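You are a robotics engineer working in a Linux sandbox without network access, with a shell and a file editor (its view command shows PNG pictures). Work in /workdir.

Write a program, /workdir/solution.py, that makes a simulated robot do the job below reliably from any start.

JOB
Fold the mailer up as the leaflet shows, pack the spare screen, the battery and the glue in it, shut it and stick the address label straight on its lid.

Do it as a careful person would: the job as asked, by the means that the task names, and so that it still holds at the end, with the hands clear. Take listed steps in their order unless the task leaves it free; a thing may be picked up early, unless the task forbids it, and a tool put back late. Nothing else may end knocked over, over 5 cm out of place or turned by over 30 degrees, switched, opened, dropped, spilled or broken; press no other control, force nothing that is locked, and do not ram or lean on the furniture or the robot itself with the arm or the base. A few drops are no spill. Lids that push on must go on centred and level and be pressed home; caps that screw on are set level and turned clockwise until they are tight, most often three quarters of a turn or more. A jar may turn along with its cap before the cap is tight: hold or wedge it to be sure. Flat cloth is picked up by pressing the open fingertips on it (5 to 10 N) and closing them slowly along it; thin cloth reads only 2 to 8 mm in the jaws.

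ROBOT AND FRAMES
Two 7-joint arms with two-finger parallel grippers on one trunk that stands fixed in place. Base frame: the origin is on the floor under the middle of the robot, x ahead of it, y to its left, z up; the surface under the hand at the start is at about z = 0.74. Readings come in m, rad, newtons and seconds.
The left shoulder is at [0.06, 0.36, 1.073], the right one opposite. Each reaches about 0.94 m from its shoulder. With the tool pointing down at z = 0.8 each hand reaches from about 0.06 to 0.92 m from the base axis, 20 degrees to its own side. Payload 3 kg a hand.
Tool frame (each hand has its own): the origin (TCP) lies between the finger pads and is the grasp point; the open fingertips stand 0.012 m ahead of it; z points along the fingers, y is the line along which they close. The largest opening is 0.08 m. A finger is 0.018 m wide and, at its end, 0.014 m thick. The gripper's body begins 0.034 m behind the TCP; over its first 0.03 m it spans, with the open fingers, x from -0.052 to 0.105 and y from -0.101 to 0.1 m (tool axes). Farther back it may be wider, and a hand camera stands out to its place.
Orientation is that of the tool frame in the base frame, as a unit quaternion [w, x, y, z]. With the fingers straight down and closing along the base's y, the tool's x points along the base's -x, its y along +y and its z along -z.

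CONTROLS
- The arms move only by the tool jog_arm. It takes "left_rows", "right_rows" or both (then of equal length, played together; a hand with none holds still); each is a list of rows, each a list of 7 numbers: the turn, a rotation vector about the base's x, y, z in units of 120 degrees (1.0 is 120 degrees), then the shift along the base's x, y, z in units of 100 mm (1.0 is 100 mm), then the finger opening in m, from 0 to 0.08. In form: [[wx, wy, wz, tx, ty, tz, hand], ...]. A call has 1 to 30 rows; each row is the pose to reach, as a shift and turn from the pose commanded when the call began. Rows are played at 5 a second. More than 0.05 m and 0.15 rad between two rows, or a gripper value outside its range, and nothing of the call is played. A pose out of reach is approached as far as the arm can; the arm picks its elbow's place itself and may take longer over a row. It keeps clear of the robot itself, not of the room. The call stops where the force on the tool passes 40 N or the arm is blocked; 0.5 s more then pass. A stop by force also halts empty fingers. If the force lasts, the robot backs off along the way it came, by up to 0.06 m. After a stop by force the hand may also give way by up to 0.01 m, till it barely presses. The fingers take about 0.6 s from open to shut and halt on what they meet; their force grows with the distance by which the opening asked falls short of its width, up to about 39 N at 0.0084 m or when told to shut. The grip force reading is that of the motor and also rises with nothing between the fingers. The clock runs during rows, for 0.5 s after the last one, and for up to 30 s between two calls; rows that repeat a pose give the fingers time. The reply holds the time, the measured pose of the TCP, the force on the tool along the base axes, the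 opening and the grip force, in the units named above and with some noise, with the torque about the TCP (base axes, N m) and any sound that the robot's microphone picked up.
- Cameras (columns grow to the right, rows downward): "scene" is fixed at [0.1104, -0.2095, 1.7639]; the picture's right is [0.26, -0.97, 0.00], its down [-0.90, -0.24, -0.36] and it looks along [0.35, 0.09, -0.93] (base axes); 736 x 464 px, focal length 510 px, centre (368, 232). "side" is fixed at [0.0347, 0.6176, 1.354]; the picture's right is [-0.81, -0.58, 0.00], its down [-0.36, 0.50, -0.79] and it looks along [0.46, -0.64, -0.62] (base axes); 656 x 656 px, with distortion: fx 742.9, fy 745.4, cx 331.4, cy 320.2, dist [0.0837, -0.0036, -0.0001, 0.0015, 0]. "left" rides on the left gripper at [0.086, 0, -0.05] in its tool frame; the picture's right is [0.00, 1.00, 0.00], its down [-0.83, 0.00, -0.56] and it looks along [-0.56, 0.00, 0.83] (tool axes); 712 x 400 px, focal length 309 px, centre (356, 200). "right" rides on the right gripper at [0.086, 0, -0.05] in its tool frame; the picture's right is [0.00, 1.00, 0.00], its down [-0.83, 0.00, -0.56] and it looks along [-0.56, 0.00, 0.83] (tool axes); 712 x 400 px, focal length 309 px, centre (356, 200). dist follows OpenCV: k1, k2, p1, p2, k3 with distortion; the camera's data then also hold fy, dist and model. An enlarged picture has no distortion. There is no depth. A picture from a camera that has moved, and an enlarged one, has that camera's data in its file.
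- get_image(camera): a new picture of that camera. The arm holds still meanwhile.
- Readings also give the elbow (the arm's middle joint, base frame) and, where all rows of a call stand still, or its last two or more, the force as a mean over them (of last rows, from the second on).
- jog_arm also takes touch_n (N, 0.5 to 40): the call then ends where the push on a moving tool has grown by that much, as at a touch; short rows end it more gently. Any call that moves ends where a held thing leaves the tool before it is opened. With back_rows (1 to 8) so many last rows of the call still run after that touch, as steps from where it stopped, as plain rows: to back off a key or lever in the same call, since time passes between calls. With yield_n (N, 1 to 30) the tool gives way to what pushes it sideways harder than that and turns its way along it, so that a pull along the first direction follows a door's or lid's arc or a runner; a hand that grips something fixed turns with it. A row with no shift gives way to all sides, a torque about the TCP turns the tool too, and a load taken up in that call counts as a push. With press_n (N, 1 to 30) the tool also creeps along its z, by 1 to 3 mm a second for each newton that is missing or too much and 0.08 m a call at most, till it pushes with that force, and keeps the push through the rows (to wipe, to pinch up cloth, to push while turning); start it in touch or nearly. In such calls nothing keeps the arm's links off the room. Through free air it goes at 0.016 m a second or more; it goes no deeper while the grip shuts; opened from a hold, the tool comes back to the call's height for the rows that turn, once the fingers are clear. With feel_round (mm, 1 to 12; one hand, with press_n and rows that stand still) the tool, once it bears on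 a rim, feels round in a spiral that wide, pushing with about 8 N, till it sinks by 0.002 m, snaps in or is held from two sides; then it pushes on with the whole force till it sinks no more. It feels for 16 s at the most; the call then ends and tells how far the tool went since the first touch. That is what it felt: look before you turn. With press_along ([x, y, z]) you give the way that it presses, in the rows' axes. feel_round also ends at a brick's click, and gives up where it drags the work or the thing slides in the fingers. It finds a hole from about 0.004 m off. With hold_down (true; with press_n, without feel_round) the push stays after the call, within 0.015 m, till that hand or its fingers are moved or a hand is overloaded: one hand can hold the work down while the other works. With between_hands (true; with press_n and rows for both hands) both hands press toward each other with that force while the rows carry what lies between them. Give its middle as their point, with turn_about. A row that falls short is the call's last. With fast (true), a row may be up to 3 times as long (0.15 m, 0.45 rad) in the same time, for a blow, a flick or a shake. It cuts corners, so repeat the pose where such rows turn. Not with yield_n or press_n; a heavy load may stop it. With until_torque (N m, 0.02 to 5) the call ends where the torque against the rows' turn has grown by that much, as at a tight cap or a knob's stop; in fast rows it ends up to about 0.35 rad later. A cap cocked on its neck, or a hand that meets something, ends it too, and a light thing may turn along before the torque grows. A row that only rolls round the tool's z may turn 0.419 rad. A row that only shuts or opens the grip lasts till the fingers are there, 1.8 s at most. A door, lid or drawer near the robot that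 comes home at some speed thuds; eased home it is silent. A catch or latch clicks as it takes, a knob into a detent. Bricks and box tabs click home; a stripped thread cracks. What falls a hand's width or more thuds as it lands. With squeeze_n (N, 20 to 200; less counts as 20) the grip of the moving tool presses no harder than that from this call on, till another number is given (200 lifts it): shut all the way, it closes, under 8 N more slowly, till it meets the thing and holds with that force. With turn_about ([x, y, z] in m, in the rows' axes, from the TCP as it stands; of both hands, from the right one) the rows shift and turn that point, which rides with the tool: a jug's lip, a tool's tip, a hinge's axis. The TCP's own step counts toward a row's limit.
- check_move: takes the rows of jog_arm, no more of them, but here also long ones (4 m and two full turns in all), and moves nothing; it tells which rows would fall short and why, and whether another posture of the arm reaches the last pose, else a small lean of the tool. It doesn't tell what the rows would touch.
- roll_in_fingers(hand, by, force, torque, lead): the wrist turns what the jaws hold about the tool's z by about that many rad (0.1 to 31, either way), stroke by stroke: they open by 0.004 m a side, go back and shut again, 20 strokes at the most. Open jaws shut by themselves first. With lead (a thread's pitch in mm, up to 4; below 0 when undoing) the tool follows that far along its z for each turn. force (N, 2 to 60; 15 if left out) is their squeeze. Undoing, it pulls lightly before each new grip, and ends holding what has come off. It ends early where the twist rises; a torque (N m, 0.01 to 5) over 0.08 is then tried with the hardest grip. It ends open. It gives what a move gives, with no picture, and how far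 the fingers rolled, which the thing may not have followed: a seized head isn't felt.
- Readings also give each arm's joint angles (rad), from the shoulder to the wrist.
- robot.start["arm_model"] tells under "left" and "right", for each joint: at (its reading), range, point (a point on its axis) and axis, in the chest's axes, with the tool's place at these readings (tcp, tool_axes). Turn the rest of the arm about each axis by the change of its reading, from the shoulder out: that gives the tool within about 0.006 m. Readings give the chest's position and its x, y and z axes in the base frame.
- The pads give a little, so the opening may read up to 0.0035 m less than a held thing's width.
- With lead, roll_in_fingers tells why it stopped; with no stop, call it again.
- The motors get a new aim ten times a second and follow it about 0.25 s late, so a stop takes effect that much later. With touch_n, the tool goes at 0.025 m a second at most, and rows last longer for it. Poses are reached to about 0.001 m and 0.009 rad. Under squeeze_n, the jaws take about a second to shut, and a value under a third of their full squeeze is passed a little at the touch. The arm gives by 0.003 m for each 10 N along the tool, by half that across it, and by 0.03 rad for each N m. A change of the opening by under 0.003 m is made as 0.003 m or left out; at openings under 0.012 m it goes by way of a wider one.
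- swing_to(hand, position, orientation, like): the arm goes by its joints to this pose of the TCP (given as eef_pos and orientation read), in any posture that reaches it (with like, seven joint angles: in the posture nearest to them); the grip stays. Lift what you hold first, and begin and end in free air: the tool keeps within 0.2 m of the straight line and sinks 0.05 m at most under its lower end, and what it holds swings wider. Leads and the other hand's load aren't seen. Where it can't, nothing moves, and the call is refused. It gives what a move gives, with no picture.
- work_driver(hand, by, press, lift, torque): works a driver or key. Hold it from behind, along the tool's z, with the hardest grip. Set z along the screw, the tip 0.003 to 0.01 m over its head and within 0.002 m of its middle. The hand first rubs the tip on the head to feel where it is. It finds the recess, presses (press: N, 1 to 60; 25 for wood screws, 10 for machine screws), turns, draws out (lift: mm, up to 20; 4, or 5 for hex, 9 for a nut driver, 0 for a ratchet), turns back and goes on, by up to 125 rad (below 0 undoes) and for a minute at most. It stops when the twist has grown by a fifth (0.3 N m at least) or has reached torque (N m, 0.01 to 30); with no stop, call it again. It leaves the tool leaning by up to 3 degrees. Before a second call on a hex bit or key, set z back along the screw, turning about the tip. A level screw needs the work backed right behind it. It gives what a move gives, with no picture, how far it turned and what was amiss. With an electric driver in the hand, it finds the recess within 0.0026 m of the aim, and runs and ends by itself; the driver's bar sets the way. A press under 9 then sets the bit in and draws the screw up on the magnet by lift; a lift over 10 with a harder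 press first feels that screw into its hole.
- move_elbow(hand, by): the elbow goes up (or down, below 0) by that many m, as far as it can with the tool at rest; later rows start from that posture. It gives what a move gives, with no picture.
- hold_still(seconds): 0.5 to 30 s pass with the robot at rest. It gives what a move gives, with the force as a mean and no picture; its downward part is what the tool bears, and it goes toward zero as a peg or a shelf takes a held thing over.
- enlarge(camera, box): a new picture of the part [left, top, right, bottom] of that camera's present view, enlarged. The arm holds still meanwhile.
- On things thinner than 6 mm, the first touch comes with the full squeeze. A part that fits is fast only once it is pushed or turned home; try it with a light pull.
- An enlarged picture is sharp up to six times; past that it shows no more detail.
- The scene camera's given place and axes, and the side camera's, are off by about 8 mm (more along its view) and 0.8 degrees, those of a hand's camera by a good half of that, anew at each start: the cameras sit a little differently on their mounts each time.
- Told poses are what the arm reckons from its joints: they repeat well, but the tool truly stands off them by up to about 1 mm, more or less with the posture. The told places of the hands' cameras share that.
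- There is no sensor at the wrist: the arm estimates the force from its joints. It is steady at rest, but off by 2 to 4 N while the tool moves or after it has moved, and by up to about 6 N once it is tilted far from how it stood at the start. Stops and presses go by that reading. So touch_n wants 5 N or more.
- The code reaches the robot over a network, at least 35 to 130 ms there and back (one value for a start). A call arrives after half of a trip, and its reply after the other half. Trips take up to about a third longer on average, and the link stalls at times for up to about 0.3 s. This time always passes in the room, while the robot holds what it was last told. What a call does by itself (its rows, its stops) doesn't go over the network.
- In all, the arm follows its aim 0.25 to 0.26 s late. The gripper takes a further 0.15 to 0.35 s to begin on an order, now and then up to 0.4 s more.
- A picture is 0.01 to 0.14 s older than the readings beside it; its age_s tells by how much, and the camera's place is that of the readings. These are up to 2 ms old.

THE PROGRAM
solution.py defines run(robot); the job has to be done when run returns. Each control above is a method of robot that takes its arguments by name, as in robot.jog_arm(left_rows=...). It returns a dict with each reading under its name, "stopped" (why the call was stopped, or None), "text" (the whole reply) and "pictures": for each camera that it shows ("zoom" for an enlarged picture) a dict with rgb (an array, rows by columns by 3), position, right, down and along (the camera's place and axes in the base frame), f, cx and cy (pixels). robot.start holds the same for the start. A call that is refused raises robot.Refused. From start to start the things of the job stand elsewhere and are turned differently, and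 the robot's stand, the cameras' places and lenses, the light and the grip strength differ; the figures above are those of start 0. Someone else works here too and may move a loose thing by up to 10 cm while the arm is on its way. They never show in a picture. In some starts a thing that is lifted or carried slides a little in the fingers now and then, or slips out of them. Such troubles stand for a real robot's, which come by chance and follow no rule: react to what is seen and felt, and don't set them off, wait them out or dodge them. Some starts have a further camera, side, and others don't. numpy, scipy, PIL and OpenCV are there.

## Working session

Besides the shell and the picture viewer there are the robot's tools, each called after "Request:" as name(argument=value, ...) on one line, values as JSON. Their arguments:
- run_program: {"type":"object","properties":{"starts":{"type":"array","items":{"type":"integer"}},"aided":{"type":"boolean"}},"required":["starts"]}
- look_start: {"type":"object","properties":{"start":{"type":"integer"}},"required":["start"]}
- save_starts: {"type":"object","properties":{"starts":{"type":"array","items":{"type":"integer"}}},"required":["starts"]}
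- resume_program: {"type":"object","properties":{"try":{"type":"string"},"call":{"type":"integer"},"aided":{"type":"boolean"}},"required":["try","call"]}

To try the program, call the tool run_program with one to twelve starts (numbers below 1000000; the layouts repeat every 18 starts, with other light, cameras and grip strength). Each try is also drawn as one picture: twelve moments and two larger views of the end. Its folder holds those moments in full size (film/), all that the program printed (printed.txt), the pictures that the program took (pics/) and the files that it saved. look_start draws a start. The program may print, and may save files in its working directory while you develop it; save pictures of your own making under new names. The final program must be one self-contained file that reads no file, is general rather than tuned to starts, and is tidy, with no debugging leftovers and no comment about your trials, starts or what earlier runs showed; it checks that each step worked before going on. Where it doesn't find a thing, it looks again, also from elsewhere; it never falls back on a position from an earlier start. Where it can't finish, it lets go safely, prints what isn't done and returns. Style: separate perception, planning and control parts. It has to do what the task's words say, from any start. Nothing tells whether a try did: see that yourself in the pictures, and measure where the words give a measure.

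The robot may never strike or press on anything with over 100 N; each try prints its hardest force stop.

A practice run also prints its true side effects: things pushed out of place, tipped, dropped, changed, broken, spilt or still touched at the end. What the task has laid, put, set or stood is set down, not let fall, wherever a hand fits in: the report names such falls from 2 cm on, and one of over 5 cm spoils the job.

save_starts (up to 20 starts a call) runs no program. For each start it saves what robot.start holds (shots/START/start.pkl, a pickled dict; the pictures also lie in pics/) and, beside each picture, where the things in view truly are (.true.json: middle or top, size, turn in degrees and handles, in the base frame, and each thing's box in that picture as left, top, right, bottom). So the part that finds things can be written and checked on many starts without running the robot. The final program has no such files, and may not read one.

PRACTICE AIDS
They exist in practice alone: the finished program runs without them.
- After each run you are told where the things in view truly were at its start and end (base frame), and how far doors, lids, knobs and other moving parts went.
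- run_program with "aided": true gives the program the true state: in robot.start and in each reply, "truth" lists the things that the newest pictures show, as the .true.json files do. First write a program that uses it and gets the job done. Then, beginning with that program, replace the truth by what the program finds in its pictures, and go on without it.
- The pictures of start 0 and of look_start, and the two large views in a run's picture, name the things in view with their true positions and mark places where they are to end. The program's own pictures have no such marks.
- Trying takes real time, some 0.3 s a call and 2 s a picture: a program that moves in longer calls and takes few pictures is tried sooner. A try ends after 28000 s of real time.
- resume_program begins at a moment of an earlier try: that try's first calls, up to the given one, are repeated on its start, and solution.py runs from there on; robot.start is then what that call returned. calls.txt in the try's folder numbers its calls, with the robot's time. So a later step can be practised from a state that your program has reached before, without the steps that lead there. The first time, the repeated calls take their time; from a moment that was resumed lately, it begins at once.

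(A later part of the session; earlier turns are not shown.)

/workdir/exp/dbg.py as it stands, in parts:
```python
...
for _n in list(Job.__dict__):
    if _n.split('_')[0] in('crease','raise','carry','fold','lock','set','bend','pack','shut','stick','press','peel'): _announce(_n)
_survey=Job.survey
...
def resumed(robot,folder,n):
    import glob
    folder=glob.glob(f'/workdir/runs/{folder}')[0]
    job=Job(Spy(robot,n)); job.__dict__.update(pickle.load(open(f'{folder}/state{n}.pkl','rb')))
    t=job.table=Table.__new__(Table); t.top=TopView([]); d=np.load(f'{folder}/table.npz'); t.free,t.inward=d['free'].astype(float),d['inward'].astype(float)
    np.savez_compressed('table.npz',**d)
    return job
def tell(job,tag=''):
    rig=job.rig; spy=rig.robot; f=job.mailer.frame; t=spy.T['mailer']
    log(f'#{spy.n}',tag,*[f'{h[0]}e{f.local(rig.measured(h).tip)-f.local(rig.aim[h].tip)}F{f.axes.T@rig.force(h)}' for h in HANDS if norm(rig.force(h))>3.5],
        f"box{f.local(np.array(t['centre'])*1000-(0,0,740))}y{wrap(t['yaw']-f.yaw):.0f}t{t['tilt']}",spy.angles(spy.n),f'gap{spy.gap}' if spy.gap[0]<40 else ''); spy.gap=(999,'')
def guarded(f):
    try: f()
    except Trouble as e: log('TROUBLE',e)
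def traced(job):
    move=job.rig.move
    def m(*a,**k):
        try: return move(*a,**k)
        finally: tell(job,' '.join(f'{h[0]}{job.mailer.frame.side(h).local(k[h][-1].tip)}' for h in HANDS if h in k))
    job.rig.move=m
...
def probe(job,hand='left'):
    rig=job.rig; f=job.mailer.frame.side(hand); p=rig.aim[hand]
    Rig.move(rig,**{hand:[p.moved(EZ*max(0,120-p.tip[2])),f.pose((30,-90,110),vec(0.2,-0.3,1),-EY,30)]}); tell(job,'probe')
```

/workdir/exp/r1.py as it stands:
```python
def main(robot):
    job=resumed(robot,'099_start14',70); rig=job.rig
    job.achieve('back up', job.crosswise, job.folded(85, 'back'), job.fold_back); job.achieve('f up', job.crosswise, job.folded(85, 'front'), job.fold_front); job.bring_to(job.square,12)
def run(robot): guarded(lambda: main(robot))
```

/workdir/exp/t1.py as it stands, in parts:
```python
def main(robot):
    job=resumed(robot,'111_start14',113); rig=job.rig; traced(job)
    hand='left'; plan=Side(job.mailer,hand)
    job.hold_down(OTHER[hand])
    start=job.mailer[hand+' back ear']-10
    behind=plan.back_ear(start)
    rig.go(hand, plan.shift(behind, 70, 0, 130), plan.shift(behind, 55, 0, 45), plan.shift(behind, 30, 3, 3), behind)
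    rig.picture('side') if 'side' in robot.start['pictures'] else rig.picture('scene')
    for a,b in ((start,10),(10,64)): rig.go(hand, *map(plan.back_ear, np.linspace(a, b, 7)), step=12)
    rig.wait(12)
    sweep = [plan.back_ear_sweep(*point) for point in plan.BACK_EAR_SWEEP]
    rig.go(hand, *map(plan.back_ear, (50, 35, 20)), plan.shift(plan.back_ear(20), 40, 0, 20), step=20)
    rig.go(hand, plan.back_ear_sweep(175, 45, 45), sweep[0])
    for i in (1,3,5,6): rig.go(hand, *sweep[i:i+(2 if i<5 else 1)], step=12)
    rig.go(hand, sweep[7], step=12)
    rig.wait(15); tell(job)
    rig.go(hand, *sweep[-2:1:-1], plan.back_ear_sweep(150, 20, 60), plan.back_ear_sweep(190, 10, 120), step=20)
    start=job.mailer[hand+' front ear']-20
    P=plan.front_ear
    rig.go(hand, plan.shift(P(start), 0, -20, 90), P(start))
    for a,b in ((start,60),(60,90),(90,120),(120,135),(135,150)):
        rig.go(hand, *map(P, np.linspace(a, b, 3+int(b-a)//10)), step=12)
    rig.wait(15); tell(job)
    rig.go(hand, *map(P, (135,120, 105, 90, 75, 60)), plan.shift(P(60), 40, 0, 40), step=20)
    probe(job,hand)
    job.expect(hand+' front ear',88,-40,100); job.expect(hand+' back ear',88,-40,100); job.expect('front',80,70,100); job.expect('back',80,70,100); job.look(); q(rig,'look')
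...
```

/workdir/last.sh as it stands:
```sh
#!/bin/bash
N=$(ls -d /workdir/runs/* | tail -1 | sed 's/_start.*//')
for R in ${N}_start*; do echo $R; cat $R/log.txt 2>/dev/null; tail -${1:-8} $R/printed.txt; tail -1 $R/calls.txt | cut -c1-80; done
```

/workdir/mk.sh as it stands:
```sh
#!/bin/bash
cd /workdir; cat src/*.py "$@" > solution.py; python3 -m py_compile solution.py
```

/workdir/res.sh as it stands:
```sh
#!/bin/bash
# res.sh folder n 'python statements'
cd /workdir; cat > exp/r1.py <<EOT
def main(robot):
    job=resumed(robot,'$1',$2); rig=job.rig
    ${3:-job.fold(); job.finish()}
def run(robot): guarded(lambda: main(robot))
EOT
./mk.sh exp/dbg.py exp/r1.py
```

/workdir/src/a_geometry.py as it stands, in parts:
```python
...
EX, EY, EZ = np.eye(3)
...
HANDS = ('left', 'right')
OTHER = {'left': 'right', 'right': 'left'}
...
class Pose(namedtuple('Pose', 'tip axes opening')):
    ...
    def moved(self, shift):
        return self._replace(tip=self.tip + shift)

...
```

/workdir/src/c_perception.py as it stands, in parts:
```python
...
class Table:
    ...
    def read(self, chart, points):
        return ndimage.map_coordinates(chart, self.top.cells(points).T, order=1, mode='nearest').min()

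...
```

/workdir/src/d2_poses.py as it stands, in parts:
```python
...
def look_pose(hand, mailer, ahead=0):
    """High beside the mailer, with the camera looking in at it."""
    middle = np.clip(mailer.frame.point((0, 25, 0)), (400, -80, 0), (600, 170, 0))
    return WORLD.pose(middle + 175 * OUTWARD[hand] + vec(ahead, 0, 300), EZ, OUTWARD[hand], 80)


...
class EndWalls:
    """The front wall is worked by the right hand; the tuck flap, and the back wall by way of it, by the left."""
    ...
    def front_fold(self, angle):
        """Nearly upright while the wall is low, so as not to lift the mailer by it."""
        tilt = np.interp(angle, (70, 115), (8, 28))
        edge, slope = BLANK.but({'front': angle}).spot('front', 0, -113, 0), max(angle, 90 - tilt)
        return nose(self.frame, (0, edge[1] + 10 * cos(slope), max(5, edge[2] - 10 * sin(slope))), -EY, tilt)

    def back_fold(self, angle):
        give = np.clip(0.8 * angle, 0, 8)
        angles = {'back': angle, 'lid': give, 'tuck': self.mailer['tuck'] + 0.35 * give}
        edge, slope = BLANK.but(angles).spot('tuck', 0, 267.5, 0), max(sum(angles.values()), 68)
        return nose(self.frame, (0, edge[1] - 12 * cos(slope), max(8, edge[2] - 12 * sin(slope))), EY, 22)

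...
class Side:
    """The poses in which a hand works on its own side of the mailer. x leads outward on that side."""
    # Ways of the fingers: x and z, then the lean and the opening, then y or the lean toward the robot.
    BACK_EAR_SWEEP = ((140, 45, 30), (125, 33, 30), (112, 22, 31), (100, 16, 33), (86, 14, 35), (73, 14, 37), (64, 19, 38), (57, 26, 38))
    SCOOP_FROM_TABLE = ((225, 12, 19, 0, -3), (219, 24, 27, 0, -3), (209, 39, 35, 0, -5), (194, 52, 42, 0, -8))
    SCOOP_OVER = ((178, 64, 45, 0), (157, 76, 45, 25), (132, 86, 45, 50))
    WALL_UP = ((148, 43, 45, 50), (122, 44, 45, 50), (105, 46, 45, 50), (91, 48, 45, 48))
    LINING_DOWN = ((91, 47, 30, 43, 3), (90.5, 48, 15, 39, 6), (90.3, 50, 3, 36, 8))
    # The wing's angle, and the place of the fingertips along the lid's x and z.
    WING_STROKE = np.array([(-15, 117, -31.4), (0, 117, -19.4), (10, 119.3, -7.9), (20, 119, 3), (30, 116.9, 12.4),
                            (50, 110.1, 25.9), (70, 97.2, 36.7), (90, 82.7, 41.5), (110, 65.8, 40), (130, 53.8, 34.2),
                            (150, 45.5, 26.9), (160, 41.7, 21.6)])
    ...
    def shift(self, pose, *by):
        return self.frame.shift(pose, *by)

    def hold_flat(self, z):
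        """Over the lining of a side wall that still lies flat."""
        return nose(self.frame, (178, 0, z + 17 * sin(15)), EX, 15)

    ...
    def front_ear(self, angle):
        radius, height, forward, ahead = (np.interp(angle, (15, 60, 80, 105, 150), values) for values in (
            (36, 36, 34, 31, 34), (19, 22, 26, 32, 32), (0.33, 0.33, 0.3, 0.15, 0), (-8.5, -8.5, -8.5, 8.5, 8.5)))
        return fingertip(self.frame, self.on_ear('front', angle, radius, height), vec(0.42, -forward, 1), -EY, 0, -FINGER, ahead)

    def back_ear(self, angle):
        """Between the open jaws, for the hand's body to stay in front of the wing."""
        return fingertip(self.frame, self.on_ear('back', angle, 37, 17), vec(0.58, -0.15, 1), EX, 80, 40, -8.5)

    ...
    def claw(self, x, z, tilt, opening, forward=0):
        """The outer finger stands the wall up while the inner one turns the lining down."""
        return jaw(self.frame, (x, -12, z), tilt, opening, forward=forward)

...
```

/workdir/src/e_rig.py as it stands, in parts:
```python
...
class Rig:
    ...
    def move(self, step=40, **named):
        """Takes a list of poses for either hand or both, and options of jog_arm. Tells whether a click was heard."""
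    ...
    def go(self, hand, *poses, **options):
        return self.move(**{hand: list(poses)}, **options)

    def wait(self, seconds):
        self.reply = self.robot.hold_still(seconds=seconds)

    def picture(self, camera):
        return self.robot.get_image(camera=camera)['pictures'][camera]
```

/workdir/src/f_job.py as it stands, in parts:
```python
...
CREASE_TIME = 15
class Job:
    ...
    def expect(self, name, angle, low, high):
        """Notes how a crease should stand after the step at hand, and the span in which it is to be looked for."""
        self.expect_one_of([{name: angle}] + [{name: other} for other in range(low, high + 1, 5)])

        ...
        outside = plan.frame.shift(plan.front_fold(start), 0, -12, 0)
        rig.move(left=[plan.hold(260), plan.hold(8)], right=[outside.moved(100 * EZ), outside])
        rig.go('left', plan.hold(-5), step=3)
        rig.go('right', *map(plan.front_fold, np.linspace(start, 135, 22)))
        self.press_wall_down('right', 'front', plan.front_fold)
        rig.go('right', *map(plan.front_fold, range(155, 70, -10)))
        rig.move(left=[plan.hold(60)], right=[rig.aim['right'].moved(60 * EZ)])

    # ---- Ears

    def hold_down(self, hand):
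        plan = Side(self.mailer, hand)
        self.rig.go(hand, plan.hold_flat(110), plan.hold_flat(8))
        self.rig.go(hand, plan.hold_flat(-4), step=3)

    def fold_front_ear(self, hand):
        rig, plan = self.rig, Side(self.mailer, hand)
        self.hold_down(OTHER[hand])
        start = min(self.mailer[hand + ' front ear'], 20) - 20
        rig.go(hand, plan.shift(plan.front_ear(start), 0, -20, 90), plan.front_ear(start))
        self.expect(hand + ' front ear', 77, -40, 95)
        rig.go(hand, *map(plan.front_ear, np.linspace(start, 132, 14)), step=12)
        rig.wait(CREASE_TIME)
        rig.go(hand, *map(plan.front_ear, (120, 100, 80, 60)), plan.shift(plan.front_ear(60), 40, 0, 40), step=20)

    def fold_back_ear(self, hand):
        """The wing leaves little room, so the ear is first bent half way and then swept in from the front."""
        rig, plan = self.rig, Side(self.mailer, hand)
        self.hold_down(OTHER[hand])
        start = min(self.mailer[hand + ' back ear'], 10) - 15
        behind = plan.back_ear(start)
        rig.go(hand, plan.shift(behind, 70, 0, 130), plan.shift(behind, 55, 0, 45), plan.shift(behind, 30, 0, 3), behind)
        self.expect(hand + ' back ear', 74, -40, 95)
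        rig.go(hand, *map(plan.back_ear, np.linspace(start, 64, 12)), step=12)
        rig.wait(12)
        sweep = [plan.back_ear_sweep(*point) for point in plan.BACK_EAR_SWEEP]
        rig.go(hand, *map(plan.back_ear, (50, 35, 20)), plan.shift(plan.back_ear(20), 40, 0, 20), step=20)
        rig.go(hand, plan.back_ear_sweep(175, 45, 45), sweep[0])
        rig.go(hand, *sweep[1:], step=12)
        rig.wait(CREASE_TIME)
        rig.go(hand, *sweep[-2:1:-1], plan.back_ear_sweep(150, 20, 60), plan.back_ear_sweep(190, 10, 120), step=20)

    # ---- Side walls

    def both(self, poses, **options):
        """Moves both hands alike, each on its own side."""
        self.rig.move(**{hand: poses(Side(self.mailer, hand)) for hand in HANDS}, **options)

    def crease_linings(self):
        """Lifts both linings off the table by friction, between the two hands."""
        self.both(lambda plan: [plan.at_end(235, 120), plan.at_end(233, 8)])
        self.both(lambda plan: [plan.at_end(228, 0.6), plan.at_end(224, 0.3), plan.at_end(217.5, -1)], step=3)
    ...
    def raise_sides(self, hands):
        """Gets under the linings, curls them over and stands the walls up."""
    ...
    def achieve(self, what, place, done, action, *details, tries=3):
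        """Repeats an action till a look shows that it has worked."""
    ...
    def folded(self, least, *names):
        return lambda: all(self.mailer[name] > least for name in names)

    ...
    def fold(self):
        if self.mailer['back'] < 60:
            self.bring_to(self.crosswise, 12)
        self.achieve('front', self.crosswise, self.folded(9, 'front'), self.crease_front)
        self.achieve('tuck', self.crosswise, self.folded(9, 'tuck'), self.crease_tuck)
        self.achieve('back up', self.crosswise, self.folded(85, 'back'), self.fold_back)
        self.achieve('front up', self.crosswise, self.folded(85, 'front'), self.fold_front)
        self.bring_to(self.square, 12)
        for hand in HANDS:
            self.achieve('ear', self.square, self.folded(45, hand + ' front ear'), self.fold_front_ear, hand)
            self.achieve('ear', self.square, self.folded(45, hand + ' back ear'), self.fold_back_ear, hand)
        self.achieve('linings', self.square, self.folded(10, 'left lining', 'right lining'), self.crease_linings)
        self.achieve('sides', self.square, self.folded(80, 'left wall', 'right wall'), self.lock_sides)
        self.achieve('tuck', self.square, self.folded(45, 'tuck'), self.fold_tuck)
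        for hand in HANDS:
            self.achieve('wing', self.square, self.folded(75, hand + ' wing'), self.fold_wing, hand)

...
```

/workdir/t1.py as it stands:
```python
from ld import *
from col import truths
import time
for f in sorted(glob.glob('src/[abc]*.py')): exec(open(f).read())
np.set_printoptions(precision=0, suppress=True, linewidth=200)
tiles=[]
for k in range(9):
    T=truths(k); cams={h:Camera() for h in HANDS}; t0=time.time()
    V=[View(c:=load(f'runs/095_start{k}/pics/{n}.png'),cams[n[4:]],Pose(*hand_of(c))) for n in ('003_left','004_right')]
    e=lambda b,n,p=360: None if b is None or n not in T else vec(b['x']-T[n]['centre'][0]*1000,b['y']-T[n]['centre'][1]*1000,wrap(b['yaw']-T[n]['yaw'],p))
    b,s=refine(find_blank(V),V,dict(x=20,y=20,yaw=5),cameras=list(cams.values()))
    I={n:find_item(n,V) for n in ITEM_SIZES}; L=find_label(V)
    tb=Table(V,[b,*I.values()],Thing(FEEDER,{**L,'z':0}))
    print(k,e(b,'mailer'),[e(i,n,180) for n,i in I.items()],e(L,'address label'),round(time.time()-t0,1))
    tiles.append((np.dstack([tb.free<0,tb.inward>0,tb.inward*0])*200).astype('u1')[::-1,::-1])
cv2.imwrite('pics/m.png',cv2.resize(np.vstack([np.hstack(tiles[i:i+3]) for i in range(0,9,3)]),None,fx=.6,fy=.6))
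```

Request:
resume_program(try="111_start14", call=113, aided=true)

```text
start 14: the program ran to its end; ended at 250 s after 4 calls; force stops 1, the hardest at 40 N; side effects: order mailer right inner is still touched; order mailer left inner is still touched; picture: runs/112_start14/film.png
truly, at the start (base frame, m): mailer middle [0.449, 0.106, 0.741], turned -86.0 degrees; spare screen middle [0.583, 0.398, 0.748], turned -55.0 degrees; mailer inside top [0.453, 0.106, 0.743], turned -86.0 degrees; battery middle [0.48, 0.523, 0.748], turned -6.0 degrees; glue middle [0.7, 0.265, 0.749], turned -145.0 degrees; address label middle [0.588, -0.326, 0.815], turned -82.0 degrees; mailer left inner wall middle [0.435, 0.297, 0.741], turned to -0.0 degrees (shut 90.0, open 0.0); label feeder middle [0.628, -0.32, 0.777], turned -82.0 degrees; mailer right lid wing middle [0.616, 0.017, 0.741], turned to 0.0 degrees (shut 90.0, open 0.0); mailer left wall top middle [0.437, 0.262, 0.741], turned to -0.0 degrees (shut 90.0, open 0.0); mailer right back ear middle [0.536, 0.005, 0.741], turned to 0.0 degrees (shut 90.0, open 0.0); mailer left outer wall middle [0.44, 0.226, 0.741], turned to -0.0 degrees (shut 90.0, open 0.0); mailer right inner wall middle [0.463, -0.086, 0.741], turned to -0.0 degrees (shut 90.0, open 0.0); mailer left back ear middle [0.521, 0.217, 0.741], turned to 0.0 degrees (shut 90.0, open 0.0); mailer right wall top middle [0.46, -0.051, 0.741], turned to -0.0 degrees (shut 90.0, open 0.0); mailer right outer wall middle [0.457, -0.015, 0.741], turned to -0.0 degrees (shut 90.0, open 0.0)
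truly, at the end (base frame, m): mailer middle [0.455, 0.04, 0.742], turned -90.0 degrees; spare screen middle [0.58, 0.66, 0.748], turned 0.0 degrees; mailer inside top [0.459, 0.04, 0.743], turned -90.0 degrees; battery middle [0.48, 0.523, 0.748], turned -6.0 degrees; glue middle [0.442, 0.66, 0.749], turned 0.0 degrees; address label middle [0.588, -0.326, 0.815], turned -82.0 degrees; mailer right inner wall middle [0.457, -0.152, 0.741], turned to 0.2 degrees (shut 90.0, open 0.0); mailer right wall top middle [0.456, -0.117, 0.742], turned to -0.2 degrees (shut 90.0, open 0.0); mailer left wall top middle [0.454, 0.197, 0.741], turned to -0.1 degrees (shut 90.0, open 0.0); mailer left inner wall middle [0.454, 0.232, 0.741], turned to 0.1 degrees (shut 90.0, open 0.0); mailer left outer wall middle [0.455, 0.161, 0.742], turned to 0.0 degrees (shut 90.0, open 0.0); mailer left back ear middle [0.511, 0.146, 0.772], turned to -17.2 degrees (shut 90.0, open 0.0); mailer right outer wall middle [0.456, -0.081, 0.742], turned to 0.0 degrees (shut 90.0, open 0.0); mailer right front ear middle [0.401, -0.066, 0.772], turned to -14.0 degrees (shut 90.0, open 0.0); mailer right back ear middle [0.512, -0.065, 0.772], turned to -17.2 degrees (shut 90.0, open 0.0); mailer left front ear middle [0.4, 0.146, 0.772], turned to -14.0 degrees (shut 90.0, open 0.0)
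truly, parts that move: mailer left inner wall turns from 90 (shut) to 0 (open) degrees: -0 at the start, -0 to 0.1 on the way, 0.1 at the end; mailer right lid wing turns from 90 (shut) to 0 (open) degrees: 0 at the start, 0 to 0 on the way, 0 at the end; mailer left wall top turns from 90 (shut) to 0 (open) degrees: -0 at the start, -0.3 to -0 on the way, -0.1 at the end; mailer right back ear turns from 90 (shut) to 0 (open) degrees: 0 at the start, -35 to 0 on the way, -17.2 at the end; mailer left outer wall turns from 90 (shut) to 0 (open) degrees: -0 at the start, -0 to 0.3 on the way, 0 at the end; mailer right inner wall turns from 90 (shut) to 0 (open) degrees: -0 at the start, -0 to 0.2 on the way, 0.2 at the end; mailer left back ear turns from 90 (shut) to 0 (open) degrees: 0 at the start, -35 to 0.3 on the way, -17.2 at the end; mailer right wall top turns from 90 (shut) to 0 (open) degrees: -0 at the start, -0.2 to 0.3 on the way, -0.2 at the end
```

```bash
cd /workdir; ./last.sh 3
```

```text
/workdir/runs/112_start14
#115 r[186.  -0.  10.] box[-1.  0.  1.]y-0t0 Rbe=-17 Rfe=-14 F=88 B=90 
#116 r[186.  -0.  -2.] re[-0. -0.  7.]F[ 2. -3. 20.] box[-1.  0.  2.]y-0t0 Rbe=-17 Rfe=-14 F=88 B=90 
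  #117 STOP stopped in row 12 (left hand): the force on the tool passed its limit at 40 N (the readings are from after the stop); the commande
#117 l[124.  30.   8.] le[0. 0. 0.]F[-2. -2.  4.] re[-0.  0.  7.]F[-0.  1.  4.] box[ 0. -1.  1.]y-0t0 Lfe=-14 Rbe=-17 Lbe=-17 Rfe=-14 
TROUBLE a move was stopped: stopped in row 12 (left hand): the force on the tool passed its limit at 40 N (the readings are from after the stop); the commanded pose is now the measured one
117 250.2 s jog_arm
```

```bash
cd /workdir; sed -i "s/self.on_ear('back', angle, 37, 17), vec(0.58, -0.15, 1)/self.on_ear('back', angle, 37, 22), vec(0.58, -0.1, 1)/" src/d2_poses.py; ./mk.sh exp/dbg.py exp/t1.py
```

```text
(no output)
```

Request:
resume_program(try="111_start14", call=113, aided=true)

```text
start 14: the program ran to its end; ended at 336 s after 32 calls; force stops 0; side effects: none; picture: runs/113_start14/film.png
truly, at the start (base frame, m): mailer middle [0.449, 0.106, 0.741], turned -86.0 degrees; spare screen middle [0.583, 0.398, 0.748], turned -55.0 degrees; mailer inside top [0.453, 0.106, 0.743], turned -86.0 degrees; battery middle [0.48, 0.523, 0.748], turned -6.0 degrees; glue middle [0.7, 0.265, 0.749], turned -145.0 degrees; address label middle [0.588, -0.326, 0.815], turned -82.0 degrees; mailer left inner wall middle [0.435, 0.297, 0.741], turned to -0.0 degrees (shut 90.0, open 0.0); label feeder middle [0.628, -0.32, 0.777], turned -82.0 degrees; mailer right lid wing middle [0.616, 0.017, 0.741], turned to 0.0 degrees (shut 90.0, open 0.0); mailer left wall top middle [0.437, 0.262, 0.741], turned to -0.0 degrees (shut 90.0, open 0.0); mailer right back ear middle [0.536, 0.005, 0.741], turned to 0.0 degrees (shut 90.0, open 0.0); mailer left outer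 wall middle [0.44, 0.226, 0.741], turned to -0.0 degrees (shut 90.0, open 0.0); mailer right inner wall middle [0.463, -0.086, 0.741], turned to -0.0 degrees (shut 90.0, open 0.0); mailer left back ear middle [0.521, 0.217, 0.741], turned to 0.0 degrees (shut 90.0, open 0.0); mailer right wall top middle [0.46, -0.051, 0.741], turned to -0.0 degrees (shut 90.0, open 0.0); mailer right outer wall middle [0.457, -0.015, 0.741], turned to -0.0 degrees (shut 90.0, open 0.0)
truly, at the end (base frame, m): mailer middle [0.457, 0.04, 0.742], turned -90.0 degrees; spare screen middle [0.58, 0.66, 0.748], turned 0.0 degrees; mailer inside top [0.461, 0.04, 0.743], turned -90.0 degrees; battery middle [0.48, 0.523, 0.748], turned -6.0 degrees; glue middle [0.442, 0.66, 0.749], turned 0.0 degrees; address label middle [0.588, -0.326, 0.815], turned -82.0 degrees; mailer right lid wing middle [0.524, -0.061, 0.852], turned to 0.0 degrees (shut 90.0, open 0.0); mailer tuck flap middle [0.529, 0.04, 0.928], turned to 12.2 degrees (shut 90.0, open 0.0); mailer left lid wing middle [0.523, 0.141, 0.852], turned to 0.4 degrees (shut 90.0, open 0.0); mailer lid middle [0.524, 0.04, 0.853], turned to 1.0 degrees (shut 90.0, open 0.0); mailer left front ear middle [0.423, 0.126, 0.776], turned to 87.2 degrees (shut 90.0, open 0.0); mailer right back ear middle [0.517, -0.065, 0.771], turned to -17.2 degrees (shut 90.0, open 0.0); mailer left back ear middle [0.49, 0.128, 0.776], turned to 83.4 degrees (shut 90.0, open 0.0); mailer left inner wall middle [0.456, 0.232, 0.742], turned to 0.0 degrees (shut 90.0, open 0.0); mailer left wall top middle [0.457, 0.197, 0.742], turned to -0.1 degrees (shut 90.0, open 0.0); mailer left outer wall middle [0.457, 0.161, 0.742], turned to 0.1 degrees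 (shut 90.0, open 0.0)
truly, parts that move: mailer left inner wall turns from 90 (shut) to 0 (open) degrees: -0 at the start, -0 to 0.1 on the way, 0 at the end; mailer right lid wing turns from 90 (shut) to 0 (open) degrees: 0 at the start, 0 to 0 on the way, 0 at the end; mailer left wall top turns from 90 (shut) to 0 (open) degrees: -0 at the start, -0.1 to -0 on the way, -0.1 at the end; mailer right back ear turns from 90 (shut) to 0 (open) degrees: 0 at the start, -17.3 to 0 on the way, -17.2 at the end; mailer left outer wall turns from 90 (shut) to 0 (open) degrees: -0 at the start, -0 to 0.3 on the way, 0.1 at the end; mailer right inner wall turns from 90 (shut) to 0 (open) degrees: -0 at the start, -0 to 0.5 on the way, 0.4 at the end; mailer left back ear turns from 90 (shut) to 0 (open) degrees: 0 at the start, -17.3 to 140.5 on the way, 83.4 at the end; mailer right wall top turns from 90 (shut) to 0 (open) degrees: -0 at the start, -0.4 to 0.3 on the way, -0.4 at the end
```

```bash
cd /workdir; ./last.sh 3
```

```text
/workdir/runs/113_start14
#115 r[186.  -0.  10.] box[-1.  0.  1.]y-0t0 Rbe=-17 Rfe=-14 F=88 B=90 
#116 r[186.  -0.  -2.] re[0. 1. 7.]F[ 1. -4. 21.] box[-1.  0.  2.]y-0t0 Rbe=-17 Rfe=-14 F=88 B=90 
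#117 l[124.  29.  15.] re[0. 1. 7.]F[ 2. -4. 21.] box[-1.  0.  2.]y-0t0 Lfe=-14 Lbe=-17 Rfe=-14 
#119 l[129.   5.  15.] re[0. 1. 7.]F[ 1. -3. 21.] box[-1.  0.  2.]y-0t0 Lfe=-14 Rbe=-17 Lbe=8 Rfe=-14 
#120 l[110. -22.  16.] le[-3. -1. -0.]F[-4. -2.  2.] re[0. 1. 7.]F[ 2. -3. 21.] box[ 0. -1.  2.]y-0t0 Lfe=-53 Rbe=-17 Lbe=58 Rfe=-14 
#122 l[168.  -1.  36.] re[0. 1. 7.]F[ 2. -3. 20.] box[ 0. -1.  2.]y-0t0 Lfe=-29 Rbe=-17 Lbe=33 Rfe=-14 
#123 l[152.  45.  25.] re[0. 1. 7.]F[ 1. -2. 21.] box[ 0. -1.  2.]y-0t0 Rbe=-17 Lbe=33 Rfe=-14 
#124 l[124.  22.  26.] le[-2. -1.  0.]F[-3. -0.  2.] re[0. 1. 7.]F[ 1. -2. 20.] box[0. 0. 1.]y-0t0 Lfe=-29 Rbe=-17 Lbe=53 
#125 l[98. 14. 30.] re[0. 1. 7.]F[ 1. -2. 21.] box[0. 0. 2.]y-0t0 Lfe=-29 Lbe=90 Rfe=-14 
#126 l[85. 14. 32.] re[0. 1. 7.]F[ 1. -2. 20.] box[0. 0. 3.]y-0t1 Lfe=-29 Lbe=108 Rfe=-14 B=86 
#127 l[76. 19. 33.] re[0. 1. 7.]F[ 1. -2. 21.] box[0. 0. 3.]y-0t1 Lfe=-29 Lbe=124 Rfe=-14 B=84 
#128 l[69. 26. 33.] re[0. 1. 7.]F[ 1. -3. 21.] box[0. 0. 4.]y-0t1 Lfe=-29 Lbe=140 Rfe=-14 B=81 
#129  re[0. 1. 7.]F[ 1. -2. 20.] box[0. 0. 3.]y-0t1 Lfe=-29 Lbe=140 Rfe=-14 B=81 
#130 l[202.  10. 115.] re[0. 1. 7.]F[ 2. -2. 20.] box[0. 0. 2.]y-0t0 Rbe=-17 Rfe=-14 
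#131 l[125. -79.  12.] re[0. 1. 7.]F[ 1. -3. 21.] box[0. 0. 2.]y-0t0 Lfe=-26 Rbe=-17 Lbe=83 Rfe=-14 
#132 l[116. -27.  17.] le[-1. -0. -0.]F[-2. -2.  2.] re[0. 1. 7.]F[ 1. -1. 20.] box[0. 1. 3.]y-0t1 Lfe=58 Rbe=-17 Lbe=83 Rfe=-14 
#133 l[ 99. -19.  26.] le[-1. -0. -1.]F[-3. -2.  3.] re[0. 1. 7.]F[ 1. -1. 20.] box[0. 1. 6.]y-0t3 Lfe=85 Rbe=-17 Lbe=83 Row=3 Rfe=-14 
#134 l[ 83. -13.  30.] re[0. 1. 7.]F[ 1. -1. 20.] box[0. 1. 8.]y-0t4 Lfe=117 Rbe=-17 Lbe=83 Row=4 Rfe=-14 F=87 
#135 l[ 75. -17.  30.] re[0. 2. 7.]F[ 1. -1. 20.] box[0. 1. 8.]y-0t4 Lfe=133 Rbe=-17 Lbe=83 Row=4 Rfe=-14 F=86 
#136 l[ 69. -23.  29.] re[0. 2. 7.]F[ 1. -1. 19.] box[0. 1. 7.]y-0t4 Lfe=147 Rbe=-17 Lbe=83 Row=3 Rfe=-14 F=81 
#137  re[0. 2. 7.]F[ 2. -1. 20.] box[0. 1. 7.]y-0t3 Lfe=146 Rbe=-17 Lbe=83 Row=3 Rfe=-14 F=81 
#138 l[156. -27.  57.] re[0. 2. 7.]F[ 3. -0. 20.] box[0. 1. 2.]y-0t0 Lfe=87 Rbe=-17 Lbe=83 Rfe=-14 
#139 probe re[0. 2. 7.]F[ 1.  0. 20.] box[0. 1. 2.]y-0t0 Lfe=87 Rbe=-17 Lbe=83 Rfe=-14 F=79 
#140 l[175. 135. 300.] r[175. -85. 300.] box[0. 1. 2.]y-0t0 T=12 Rbe=-17 Lbe=83 Rfe=-14 
#143 l[175. -85. 300.] r[175. 135. 300.] box[0. 1. 2.]y-0t0 T=12 Lfe=87 Rbe=-17 Lbe=83 
#145 look 458,40,-90 s0.57 err 1,0,-0 F=80 B=82 Lfe=90(87) Lbe=92(83) |F22 lim(0.11, 'lq5#126')
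look l[119. -82. -70. 269. -53. 119. -69.] r[  77.   11.  -39.  199.    5.  105. -121.]
145 336.2 s get_image
```

```bash
cd /workdir; python3 - <<'E'
p='src/d2_poses.py'; s=open(p).read()
s=s.replace("(64, 19, 38), (57, 26, 38))","(64, 19, 38), (54, 29, 38))")
open(p,'w').write(s)
p='src/f_job.py'; s=open(p).read()
old=s[s.index("    # ---- Ears"):s.index("    def fold_back_ear(")]
s=s.replace(old,'''    # ---- Ears

    def hold_down(self, hand):
        plan = Side(self.mailer, hand)
        self.rig.go(hand, plan.hold_flat(110), plan.hold_flat(8))
        self.rig.go(hand, plan.hold_flat(-4), step=3)

    def fold_front_ear(self, hand):
        rig, plan = self.rig, Side(self.mailer, hand)
        self.hold_down(OTHER[hand])
        start = min(self.mailer[hand + ' front ear'], 20) - 20
        rig.go(hand, plan.shift(plan.front_ear(start), 0, -20, 90), plan.front_ear(start))
        self.expect(hand + ' front ear', 87, -40, 95)
        self.expect('front', 80, 70, 90)
        rig.go(hand, *map(plan.front_ear, np.linspace(start, 152, 20)), step=12)
        rig.wait(CREASE_TIME)
        rig.go(hand, *map(plan.front_ear, range(135, 59, -15)), plan.shift(plan.front_ear(60), 40, 0, 40), step=20)

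''')
s=s.replace("start = min(self.mailer[hand + ' back ear'], 10) - 15","start = min(self.mailer[hand + ' back ear'], 10) - 10").replace("plan.shift(behind, 30, 0, 3)","plan.shift(behind, 30, 3, 3)")
s=s.replace("        self.expect(hand + ' back ear', 74, -40, 95)\n","        self.expect(hand + ' back ear', 86, -40, 95)\n        self.expect(hand + ' front ear', -29, -40, 95)\n        self.expect('back', 80, 70, 90)\n")
s=s.replace('''    # ---- Side walls
''','''    def straighten_front(self):
        """A crease has some play, and folding the ears leaves the wall at the low end of it."""
        rig, plan = self.rig, EndWalls(self.mailer)
        outside = plan.front_fold(self.mailer['front'] - 15)
        self.hold_down('left')
        rig.go('right', outside.moved(100 * EZ), outside)
        self.expect('front', 89, 70, 95)
        rig.go('right', plan.front_fold(85), plan.front_fold(95), plan.front_fold(95), plan.front_fold(85), outside, step=4)

    def straighten_back(self):
        rig, plan = self.rig, EndWalls(self.mailer)
        outside = plan.back_fold(self.mailer['back'] - 20)
        self.hold_down('right')
        rig.go('left', outside.moved(60 * EZ), outside)
        self.expect('back', 89, 70, 95)
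        self.expect('lid', 3, -10, 20)
        rig.go('left', *map(plan.back_fold, (75, 85, 95, 95, 85, 75)), outside, step=12)

    # ---- Side walls
''')
old=s[s.index("            self.achieve('ear', self.square, self.folded(45, hand + ' front ear')"):s.index("        self.achieve('sides'")]
s=s.replace(old,'''            self.achieve('ear', self.square, self.folded(60, hand + ' back ear'), self.fold_back_ear, hand)
            self.achieve('ear', self.square, self.folded(60, hand + ' front ear'), self.fold_front_ear, hand)
        self.achieve('linings', self.square, self.folded(10, 'left lining', 'right lining'), self.crease_linings)
        self.achieve('F', self.square, self.folded(87, 'front'), self.straighten_front)
        self.achieve('B', self.square, self.folded(87, 'back'), self.straighten_back)
''')
s=s.replace("self.folded(85, 'back')","self.folded(75, 'back')").replace("self.folded(85, 'front')","self.folded(75, 'front')")
open(p,'w').write(s)
E
sed -i "s/'crease','raise',/'crease','straighten','raise',/" exp/dbg.py
./res.sh 113_start14 145 "job.fold()"
```

```text
(no output)
```

Request:
resume_program(try="113_start14", call=145, aided=true)

```text
start 14: the program ran to its end; ended at 528 s after 76 calls; force stops 1, the hardest at 40 N; side effects: order mailer right side is still touched; order mailer left side is still touched; order mailer left inner is still touched; order mailer left roll is still touched; picture: runs/114_start14/film.png
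truly, at the start (base frame, m): mailer middle [0.449, 0.106, 0.741], turned -86.0 degrees; spare screen middle [0.583, 0.398, 0.748], turned -55.0 degrees; mailer inside top [0.453, 0.106, 0.743], turned -86.0 degrees; battery middle [0.48, 0.523, 0.748], turned -6.0 degrees; glue middle [0.7, 0.265, 0.749], turned -145.0 degrees; address label middle [0.588, -0.326, 0.815], turned -82.0 degrees; mailer left inner wall middle [0.435, 0.297, 0.741], turned to -0.0 degrees (shut 90.0, open 0.0); label feeder middle [0.628, -0.32, 0.777], turned -82.0 degrees; mailer right lid wing middle [0.616, 0.017, 0.741], turned to 0.0 degrees (shut 90.0, open 0.0); mailer left wall top middle [0.437, 0.262, 0.741], turned to -0.0 degrees (shut 90.0, open 0.0); mailer right back ear middle [0.536, 0.005, 0.741], turned to 0.0 degrees (shut 90.0, open 0.0); mailer left outer wall middle [0.44, 0.226, 0.741], turned to -0.0 degrees (shut 90.0, open 0.0); mailer right inner wall middle [0.463, -0.086, 0.741], turned to -0.0 degrees (shut 90.0, open 0.0); mailer left back ear middle [0.521, 0.217, 0.741], turned to 0.0 degrees (shut 90.0, open 0.0); mailer right wall top middle [0.46, -0.051, 0.741], turned to -0.0 degrees (shut 90.0, open 0.0); mailer right outer wall middle [0.457, -0.015, 0.741], turned to -0.0 degrees (shut 90.0, open 0.0)
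truly, at the end (base frame, m): mailer middle [0.456, 0.044, 0.741], turned -89.0 degrees; spare screen middle [0.58, 0.66, 0.748], turned 0.0 degrees; mailer inside top [0.46, 0.044, 0.743], turned -89.0 degrees; battery middle [0.48, 0.523, 0.748], turned -6.0 degrees; glue middle [0.442, 0.66, 0.749], turned 0.0 degrees; address label middle [0.588, -0.326, 0.815], turned -82.0 degrees; mailer left inner wall middle [0.455, 0.126, 0.777], turned to 112.6 degrees (shut 90.0, open 0.0); mailer left outer wall middle [0.455, 0.132, 0.774], turned to 90.3 degrees (shut 90.0, open 0.0); mailer right wall top middle [0.458, -0.048, 0.809], turned to 35.1 degrees (shut 90.0, open 0.0); mailer left front ear middle [0.427, 0.128, 0.773], turned to 89.8 degrees (shut 90.0, open 0.0); mailer left wall top middle [0.455, 0.129, 0.808], turned to 67.3 degrees (shut 90.0, open 0.0); mailer right inner wall middle [0.458, -0.016, 0.807], turned to 69.5 degrees (shut 90.0, open 0.0); mailer left back ear middle [0.484, 0.13, 0.774], turned to 89.9 degrees (shut 90.0, open 0.0); mailer right outer wall middle [0.458, -0.047, 0.774], turned to 84.7 degrees (shut 90.0, open 0.0); mailer right front ear middle [0.43, -0.042, 0.773], turned to 89.2 degrees (shut 90.0, open 0.0); mailer right back ear middle [0.488, -0.041, 0.774], turned to 88.9 degrees (shut 90.0, open 0.0)
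truly, parts that move: mailer left inner wall turns from 90 (shut) to 0 (open) degrees: -0 at the start, -0 to 132.3 on the way, 112.6 at the end; mailer right lid wing turns from 90 (shut) to 0 (open) degrees: 0 at the start, 0 to 0 on the way, 0 at the end; mailer left wall top turns from 90 (shut) to 0 (open) degrees: -0 at the start, -5 to 69 on the way, 67.3 at the end; mailer right back ear turns from 90 (shut) to 0 (open) degrees: 0 at the start, -17.3 to 151 on the way, 88.9 at the end; mailer left outer wall turns from 90 (shut) to 0 (open) degrees: -0 at the start, -1.2 to 90.5 on the way, 90.3 at the end; mailer right inner wall turns from 90 (shut) to 0 (open) degrees: -0 at the start, -0 to 125.6 on the way, 69.5 at the end; mailer left back ear turns from 90 (shut) to 0 (open) degrees: 0 at the start, -17.3 to 140.5 on the way, 89.9 at the end; mailer right wall top turns from 90 (shut) to 0 (open) degrees: -0 at the start, -5 to 69.4 on the way, 35.1 at the end
```

```bash
cd /workdir; ./last.sh 3
```

```text
/workdir/runs/114_start14
#146 fold
#146 fold_back_ear right
#162 look 457,40,-90 s0.67 err 0,0,-0 B=78 Lbe=92(83) Rfe=-27(-28) Rbe=96(89) |F25 lim(0.14, 'rq5#153')
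#162 fold_front_ear right
#174 look 457,40,-90 s0.63 err 0,-0,-0 F=79 Lbe=91(83) Rfe=87(90) Rbe=96(89) |F24
#174 crease_linings
#184 look 458,40,-90 s0.66 err 1,0,-0 Liw=23(22) Lbe=91(83) Riw=23(22) Rbe=96(89) |F27
#184 straighten_front
#194 look 459,40,-89 s0.70 err 0,1,-0 F=91 Lbe=90(83) Rbe=96(89) |F23
#194 straighten_back
#204 look 459,40,-89 s0.66 err 0,0,-0 B=90 LID=2(2) Lbe=91(83) Rbe=96(89) |F21 lim(0.04, 'lq1#197')
#204 lock_sides
#204 raise_sides
#208 press_lining_home right
#216 press_lining_home left
  #221 STOP stopped in row 1 (left hand): the force on the tool passed its limit at 40 N (the readings are from after the stop); the commanded
TROUBLE a move was stopped: stopped in row 1 (left hand): the force on the tool passed its limit at 40 N (the readings are from after the stop); the commanded pose is now the measured one
221 527.8 s jog_arm
```

```bash
cd /workdir; grep -l "click" runs/*/calls.txt runs/*/log.txt runs/*/printed.txt 2>/dev/null | tail -12; grep -n "9\.3" dev/*.py | cut -c1-220 | tail -12
```

```text
runs/079_start14/log.txt
runs/080_start14/log.txt
runs/082_start14/log.txt
dev/w2.py:3:    go(claw(S,90.3,40,0,24,8),claw(S,90.1,31,0,9.3,8),step=0.008); g.wait(0.5); g.tell(('pinch',g.last[h+'_opening'],g.last[h+'_gripper_force']))
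dev/w2.py:5:        r=go(claw(S,90.1,z,0,9.3,8),step=0.004); g.tell((z,g.last[h+'_opening'],g.last[h+'_gripper_force']))
dev/w2.py:7:    go(claw(S,90.1,28,0,9.3,8),claw(S,100,30,0,30,8)); g.tell('released')
dev/w3.py:3:    go(claw(S,90.3,40,0,24,8),claw(S,90.1,31,0,9.3,8),step=0.008); g.wait(0.5); g.tell(('pinch',g.last[h+'_opening'],g.last[h+'_gripper_force']))
dev/w3.py:5:        r=go(claw(S,90.1,z,0,9.3,8),step=0.004); g.tell((z,g.last[h+'_opening'],g.last[h+'_gripper_force']))
dev/w3.py:7:    go(claw(S,90.1,28,0,9.3,8),claw(S,100,30,0,30,8)); g.tell('released')
dev/w4.py:6:    go(claw(S,90.3,40,0,24,8),claw(S,90.1,31,0,9.3,8),step=0.008); g.wait(0.5); g.tell(('pinch',g.last[h+'_opening'],g.last[h+'_gripper_force']))
dev/z9.py:5:    for q in ((0,6),(0,6),(-3,6),(-3,9.3),(-3,9.3),(-5,9.3)):
dev/z9.py:8:    g.mv(right=[Q(8,9.3),Q(11,30)]); g.tell('released'); g.pic('right')
```

```bash
cd /workdir; cat > exp/t1.py <<'E'
def main(robot):
    job=resumed(robot,'114_start14',204); rig=job.rig; traced(job)
    probe(job,'left')
    rig.move(left=[look_pose('left',job.mailer)])
    plans = {hand: Side(job.mailer, hand) for hand in HANDS}
    job.raise_sides(HANDS)
    job.cameras['left'].table_colour; rig.picture('scene'); tell(job)
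    hand='right'; plan, other = plans[hand], plans[OTHER[hand]]
    rig.go(OTHER[hand], other.claw(91, 50, 55, 50), step=12)
    for at in plan.LINING_DOWN: rig.go(hand, plan.claw(*at), step=8)
    rig.go(hand, plan.claw(90.3, 40, 0, 24, 8)); rig.go(hand, plan.claw(90.1, 31, 0, 9.3, 8), step=8)
    rig.wait(0.5)
    for z in (26, 22, 19, 16, 13): rig.go(hand, plan.claw(90.1, z, 0, 9.3, 8), step=4)
    rig.robot.enlarge(camera='scene',box=[150,130,400,290]); tell(job)
def run(robot): guarded(lambda: main(robot))
E
./mk.sh exp/dbg.py exp/t1.py
```

```text
(no output)
```

Request:
resume_program(try="114_start14", call=204, aided=true)

```text
start 14: the program ran to its end; ended at 526 s after 20 calls; force stops 0; side effects: order mailer right side is still touched; order mailer right inner is still touched; order mailer left side is still touched; order mailer left inner is still touched; order mailer right roll is still touched; picture: runs/115_start14/film.png
truly, at the start (base frame, m): mailer middle [0.449, 0.106, 0.741], turned -86.0 degrees; spare screen middle [0.583, 0.398, 0.748], turned -55.0 degrees; mailer inside top [0.453, 0.106, 0.743], turned -86.0 degrees; battery middle [0.48, 0.523, 0.748], turned -6.0 degrees; glue middle [0.7, 0.265, 0.749], turned -145.0 degrees; address label middle [0.588, -0.326, 0.815], turned -82.0 degrees; mailer left inner wall middle [0.435, 0.297, 0.741], turned to -0.0 degrees (shut 90.0, open 0.0); label feeder middle [0.628, -0.32, 0.777], turned -82.0 degrees; mailer right lid wing middle [0.616, 0.017, 0.741], turned to 0.0 degrees (shut 90.0, open 0.0); mailer left wall top middle [0.437, 0.262, 0.741], turned to -0.0 degrees (shut 90.0, open 0.0); mailer right back ear middle [0.536, 0.005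, 0.741], turned to 0.0 degrees (shut 90.0, open 0.0); mailer left outer wall middle [0.44, 0.226, 0.741], turned to -0.0 degrees (shut 90.0, open 0.0); mailer right inner wall middle [0.463, -0.086, 0.741], turned to -0.0 degrees (shut 90.0, open 0.0); mailer left back ear middle [0.521, 0.217, 0.741], turned to 0.0 degrees (shut 90.0, open 0.0); mailer right wall top middle [0.46, -0.051, 0.741], turned to -0.0 degrees (shut 90.0, open 0.0); mailer right outer wall middle [0.457, -0.015, 0.741], turned to -0.0 degrees (shut 90.0, open 0.0)
truly, at the end (base frame, m): mailer middle [0.454, 0.04, 0.742], turned -89.0 degrees; spare screen middle [0.58, 0.66, 0.748], turned 0.0 degrees; mailer inside top [0.458, 0.04, 0.743], turned -89.0 degrees; battery middle [0.48, 0.523, 0.748], turned -6.0 degrees; glue middle [0.442, 0.66, 0.749], turned 0.0 degrees; address label middle [0.588, -0.326, 0.815], turned -82.0 degrees; mailer right inner wall middle [0.456, -0.041, 0.777], turned to 108.3 degrees (shut 90.0, open 0.0); mailer right outer wall middle [0.456, -0.048, 0.774], turned to 89.8 degrees (shut 90.0, open 0.0); mailer left wall top middle [0.452, 0.13, 0.81], turned to 4.4 degrees (shut 90.0, open 0.0); mailer right front ear middle [0.428, -0.045, 0.773], turned to 89.5 degrees (shut 90.0, open 0.0); mailer left inner wall middle [0.453, 0.103, 0.83], turned to 57.0 degrees (shut 90.0, open 0.0); mailer right wall top middle [0.456, -0.045, 0.808], turned to 70.2 degrees (shut 90.0, open 0.0); mailer right back ear middle [0.485, -0.044, 0.773], turned to 89.5 degrees (shut 90.0, open 0.0); mailer left outer wall middle [0.452, 0.13, 0.775], turned to 88.1 degrees (shut 90.0, open 0.0); mailer left front ear middle [0.424, 0.125, 0.773], turned to 89.2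 degrees (shut 90.0, open 0.0); mailer left back ear middle [0.482, 0.126, 0.774], turned to 89.2 degrees (shut 90.0, open 0.0)
truly, parts that move: mailer left inner wall turns from 90 (shut) to 0 (open) degrees: -0 at the start, -0 to 71.2 on the way, 57 at the end; mailer right lid wing turns from 90 (shut) to 0 (open) degrees: 0 at the start, 0 to 0 on the way, 0 at the end; mailer left wall top turns from 90 (shut) to 0 (open) degrees: -0 at the start, -5 to 6.1 on the way, 4.4 at the end; mailer right back ear turns from 90 (shut) to 0 (open) degrees: 0 at the start, -17.2 to 151 on the way, 89.5 at the end; mailer left outer wall turns from 90 (shut) to 0 (open) degrees: -0 at the start, -1.2 to 89.7 on the way, 88.1 at the end; mailer right inner wall turns from 90 (shut) to 0 (open) degrees: -0 at the start, -0 to 139.8 on the way, 108.3 at the end; mailer left back ear turns from 90 (shut) to 0 (open) degrees: 0 at the start, 0 to 89.4 on the way, 89.2 at the end; mailer right wall top turns from 90 (shut) to 0 (open) degrees: -0 at the start, -5 to 70.2 on the way, 70.2 at the end
```

```bash
cd /workdir; ./last.sh 3
```

```text
/workdir/runs/115_start14
#206 probe box[ 0. -0.  1.]y0t0 T=14 Lfe=87 Rbe=89 Lbe=83 F=89 Rfe=90 B=90 
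#207 l[175.  28. 300.] box[ 0. -0.  1.]y0t0 T=14 Lfe=87 Rbe=89 Lbe=83 Liw=14 
#207 raise_sides
#208 l[238.  -3.   8.] r[238.  -3.   8.] box[ 0. -0.  1.]y0t0 Lfe=87 Rbe=89 Lbe=83 Liw=14 Rfe=90 Riw=14 
#209 l[ 74. -12.  65.] r[ 74. -12.  65.] le[0. 0. 0.]F[-3. -2.  2.] re[-0.  0.  0.]F[ 1. -2.  3.] box[-1. -6.  1.]y0t0 Lfe=89 Rbe=89 Lbe=89 Liw=71 Ltop=6 Low=90 Rfe=90 Riw=72 Rtop=6 Row=89 
#210  le[0. 0. 0.]F[-3. -2.  2.] re[-0.  0.  0.]F[ 1. -2.  3.] box[-1. -6.  1.]y0t0 Lfe=89 Rbe=89 Lbe=89 Liw=71 Ltop=6 Low=90 Rfe=90 Riw=72 Rtop=6 Row=89 
#211 l[ 77. -12.  70.] le[-0. -1. -0.]F[-4. -2.  2.] re[-0.  0.  0.]F[ 0. -2.  3.] box[ 0. -6.  1.]y0t0 Lfe=89 Rbe=89 Lbe=89 Liw=57 Ltop=4 Low=89 Rfe=90 Riw=72 Rtop=7 Row=89 
#212 r[ 72. -13.  58.] le[-0. -1. -0.]F[-5. -3.  2.] box[ 0. -6.  1.]y0t0 Lfe=89 Rbe=90 Lbe=89 Liw=57 Ltop=4 Low=88 Rfe=90 Riw=90 Rtop=11 Row=90 
#213 r[ 72. -13.  53.] le[-0. -0.  0.]F[-4. -2.  2.] box[ 0. -6.  1.]y0t0 Lfe=89 Rbe=90 Lbe=89 Liw=57 Ltop=4 Low=88 Rfe=90 Riw=106 Rtop=10 Row=90 
#214 r[ 72. -12.  51.] le[-0. -0.  0.]F[-4. -2.  3.] box[ 0. -6.  1.]y0t0 Lfe=89 Rbe=90 Lbe=89 Liw=58 Ltop=4 Low=88 Rfe=90 Riw=117 Rtop=9 Row=90 
#215 r[ 78. -12.  40.] le[-0. -0.  0.]F[-5. -2.  2.] re[-0.  0. -0.]F[ 4. -1. -0.] box[ 0. -5.  1.]y0t0 Lfe=89 Rbe=90 Lbe=89 Liw=58 Ltop=4 Low=88 Rfe=90 Riw=140 Rtop=12 Row=90 
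#216 r[ 85. -12.  31.] le[-0. -0.  0.]F[-4. -2.  3.] re[-3.  1.  6.]F[ 0. -3. 16.] box[-1. -5.  1.]y0t0 Lfe=89 Rbe=90 Lbe=89 Liw=56 Ltop=4 Low=89 Rfe=90 Riw=126 Rtop=47 Row=90 
  #218 STOP stopped in row 1 (right hand): the held thing left the tool; the commanded pose is now the measured one
#219 r[ 85. -12.  26.] le[-0. -0.  1.]F[-4. -2.  3.] re[-1.  1.  3.]F[ 1. -2.  6.] box[ 0. -5.  1.]y0t0 Lfe=89 Rbe=90 Lbe=89 Liw=56 Ltop=4 Low=88 Rfe=90 Riw=121 Rtop=57 Row=90 
#220 r[ 85. -12.  22.] le[-0. -0.  1.]F[-4. -2.  3.] re[-1.  1.  5.]F[ 0. -3. 14.] box[ 0. -5.  1.]y0t0 Lfe=89 Rbe=90 Lbe=89 Liw=56 Ltop=4 Low=88 Rfe=90 Riw=120 Rtop=58 Row=90 
#221 r[ 85. -12.  19.] le[-0. -0.  1.]F[-4. -2.  3.] re[-1.  1.  8.]F[ 2. -4. 20.] box[ 0. -5.  2.]y0t0 Lfe=89 Rbe=90 Lbe=89 Liw=57 Ltop=4 Low=88 Rfe=90 Riw=115 Rtop=64 Row=90 
#222 r[ 85. -12.  16.] le[-0. -0.  1.]F[-4. -2.  3.] re[-1.  1. 10.]F[ 3. -5. 26.] box[ 0. -5.  2.]y0t0 Lfe=89 Rbe=90 Lbe=89 Liw=57 Ltop=4 Low=88 Rfe=90 Riw=109 Rtop=69 Row=90 
#223 r[ 85. -12.  13.] le[-0. -1.  1.]F[-4. -2.  3.] re[-1.  1. 13.]F[ 5. -6. 34.] box[ 0. -5.  2.]y0t0 Lfe=89 Rbe=90 Lbe=89 Liw=57 Ltop=4 Low=88 Rfe=90 Riw=108 Rtop=70 Row=90 
#224  le[-0. -1.  1.]F[-4. -2.  3.] re[-1.  1. 13.]F[ 5. -6. 34.] box[ 0. -5.  2.]y0t0 Lfe=89 Rbe=90 Lbe=89 Liw=57 Ltop=4 Low=88 Rfe=90 Riw=108 Rtop=70 Row=90 
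224 526.1 s enlarge
```

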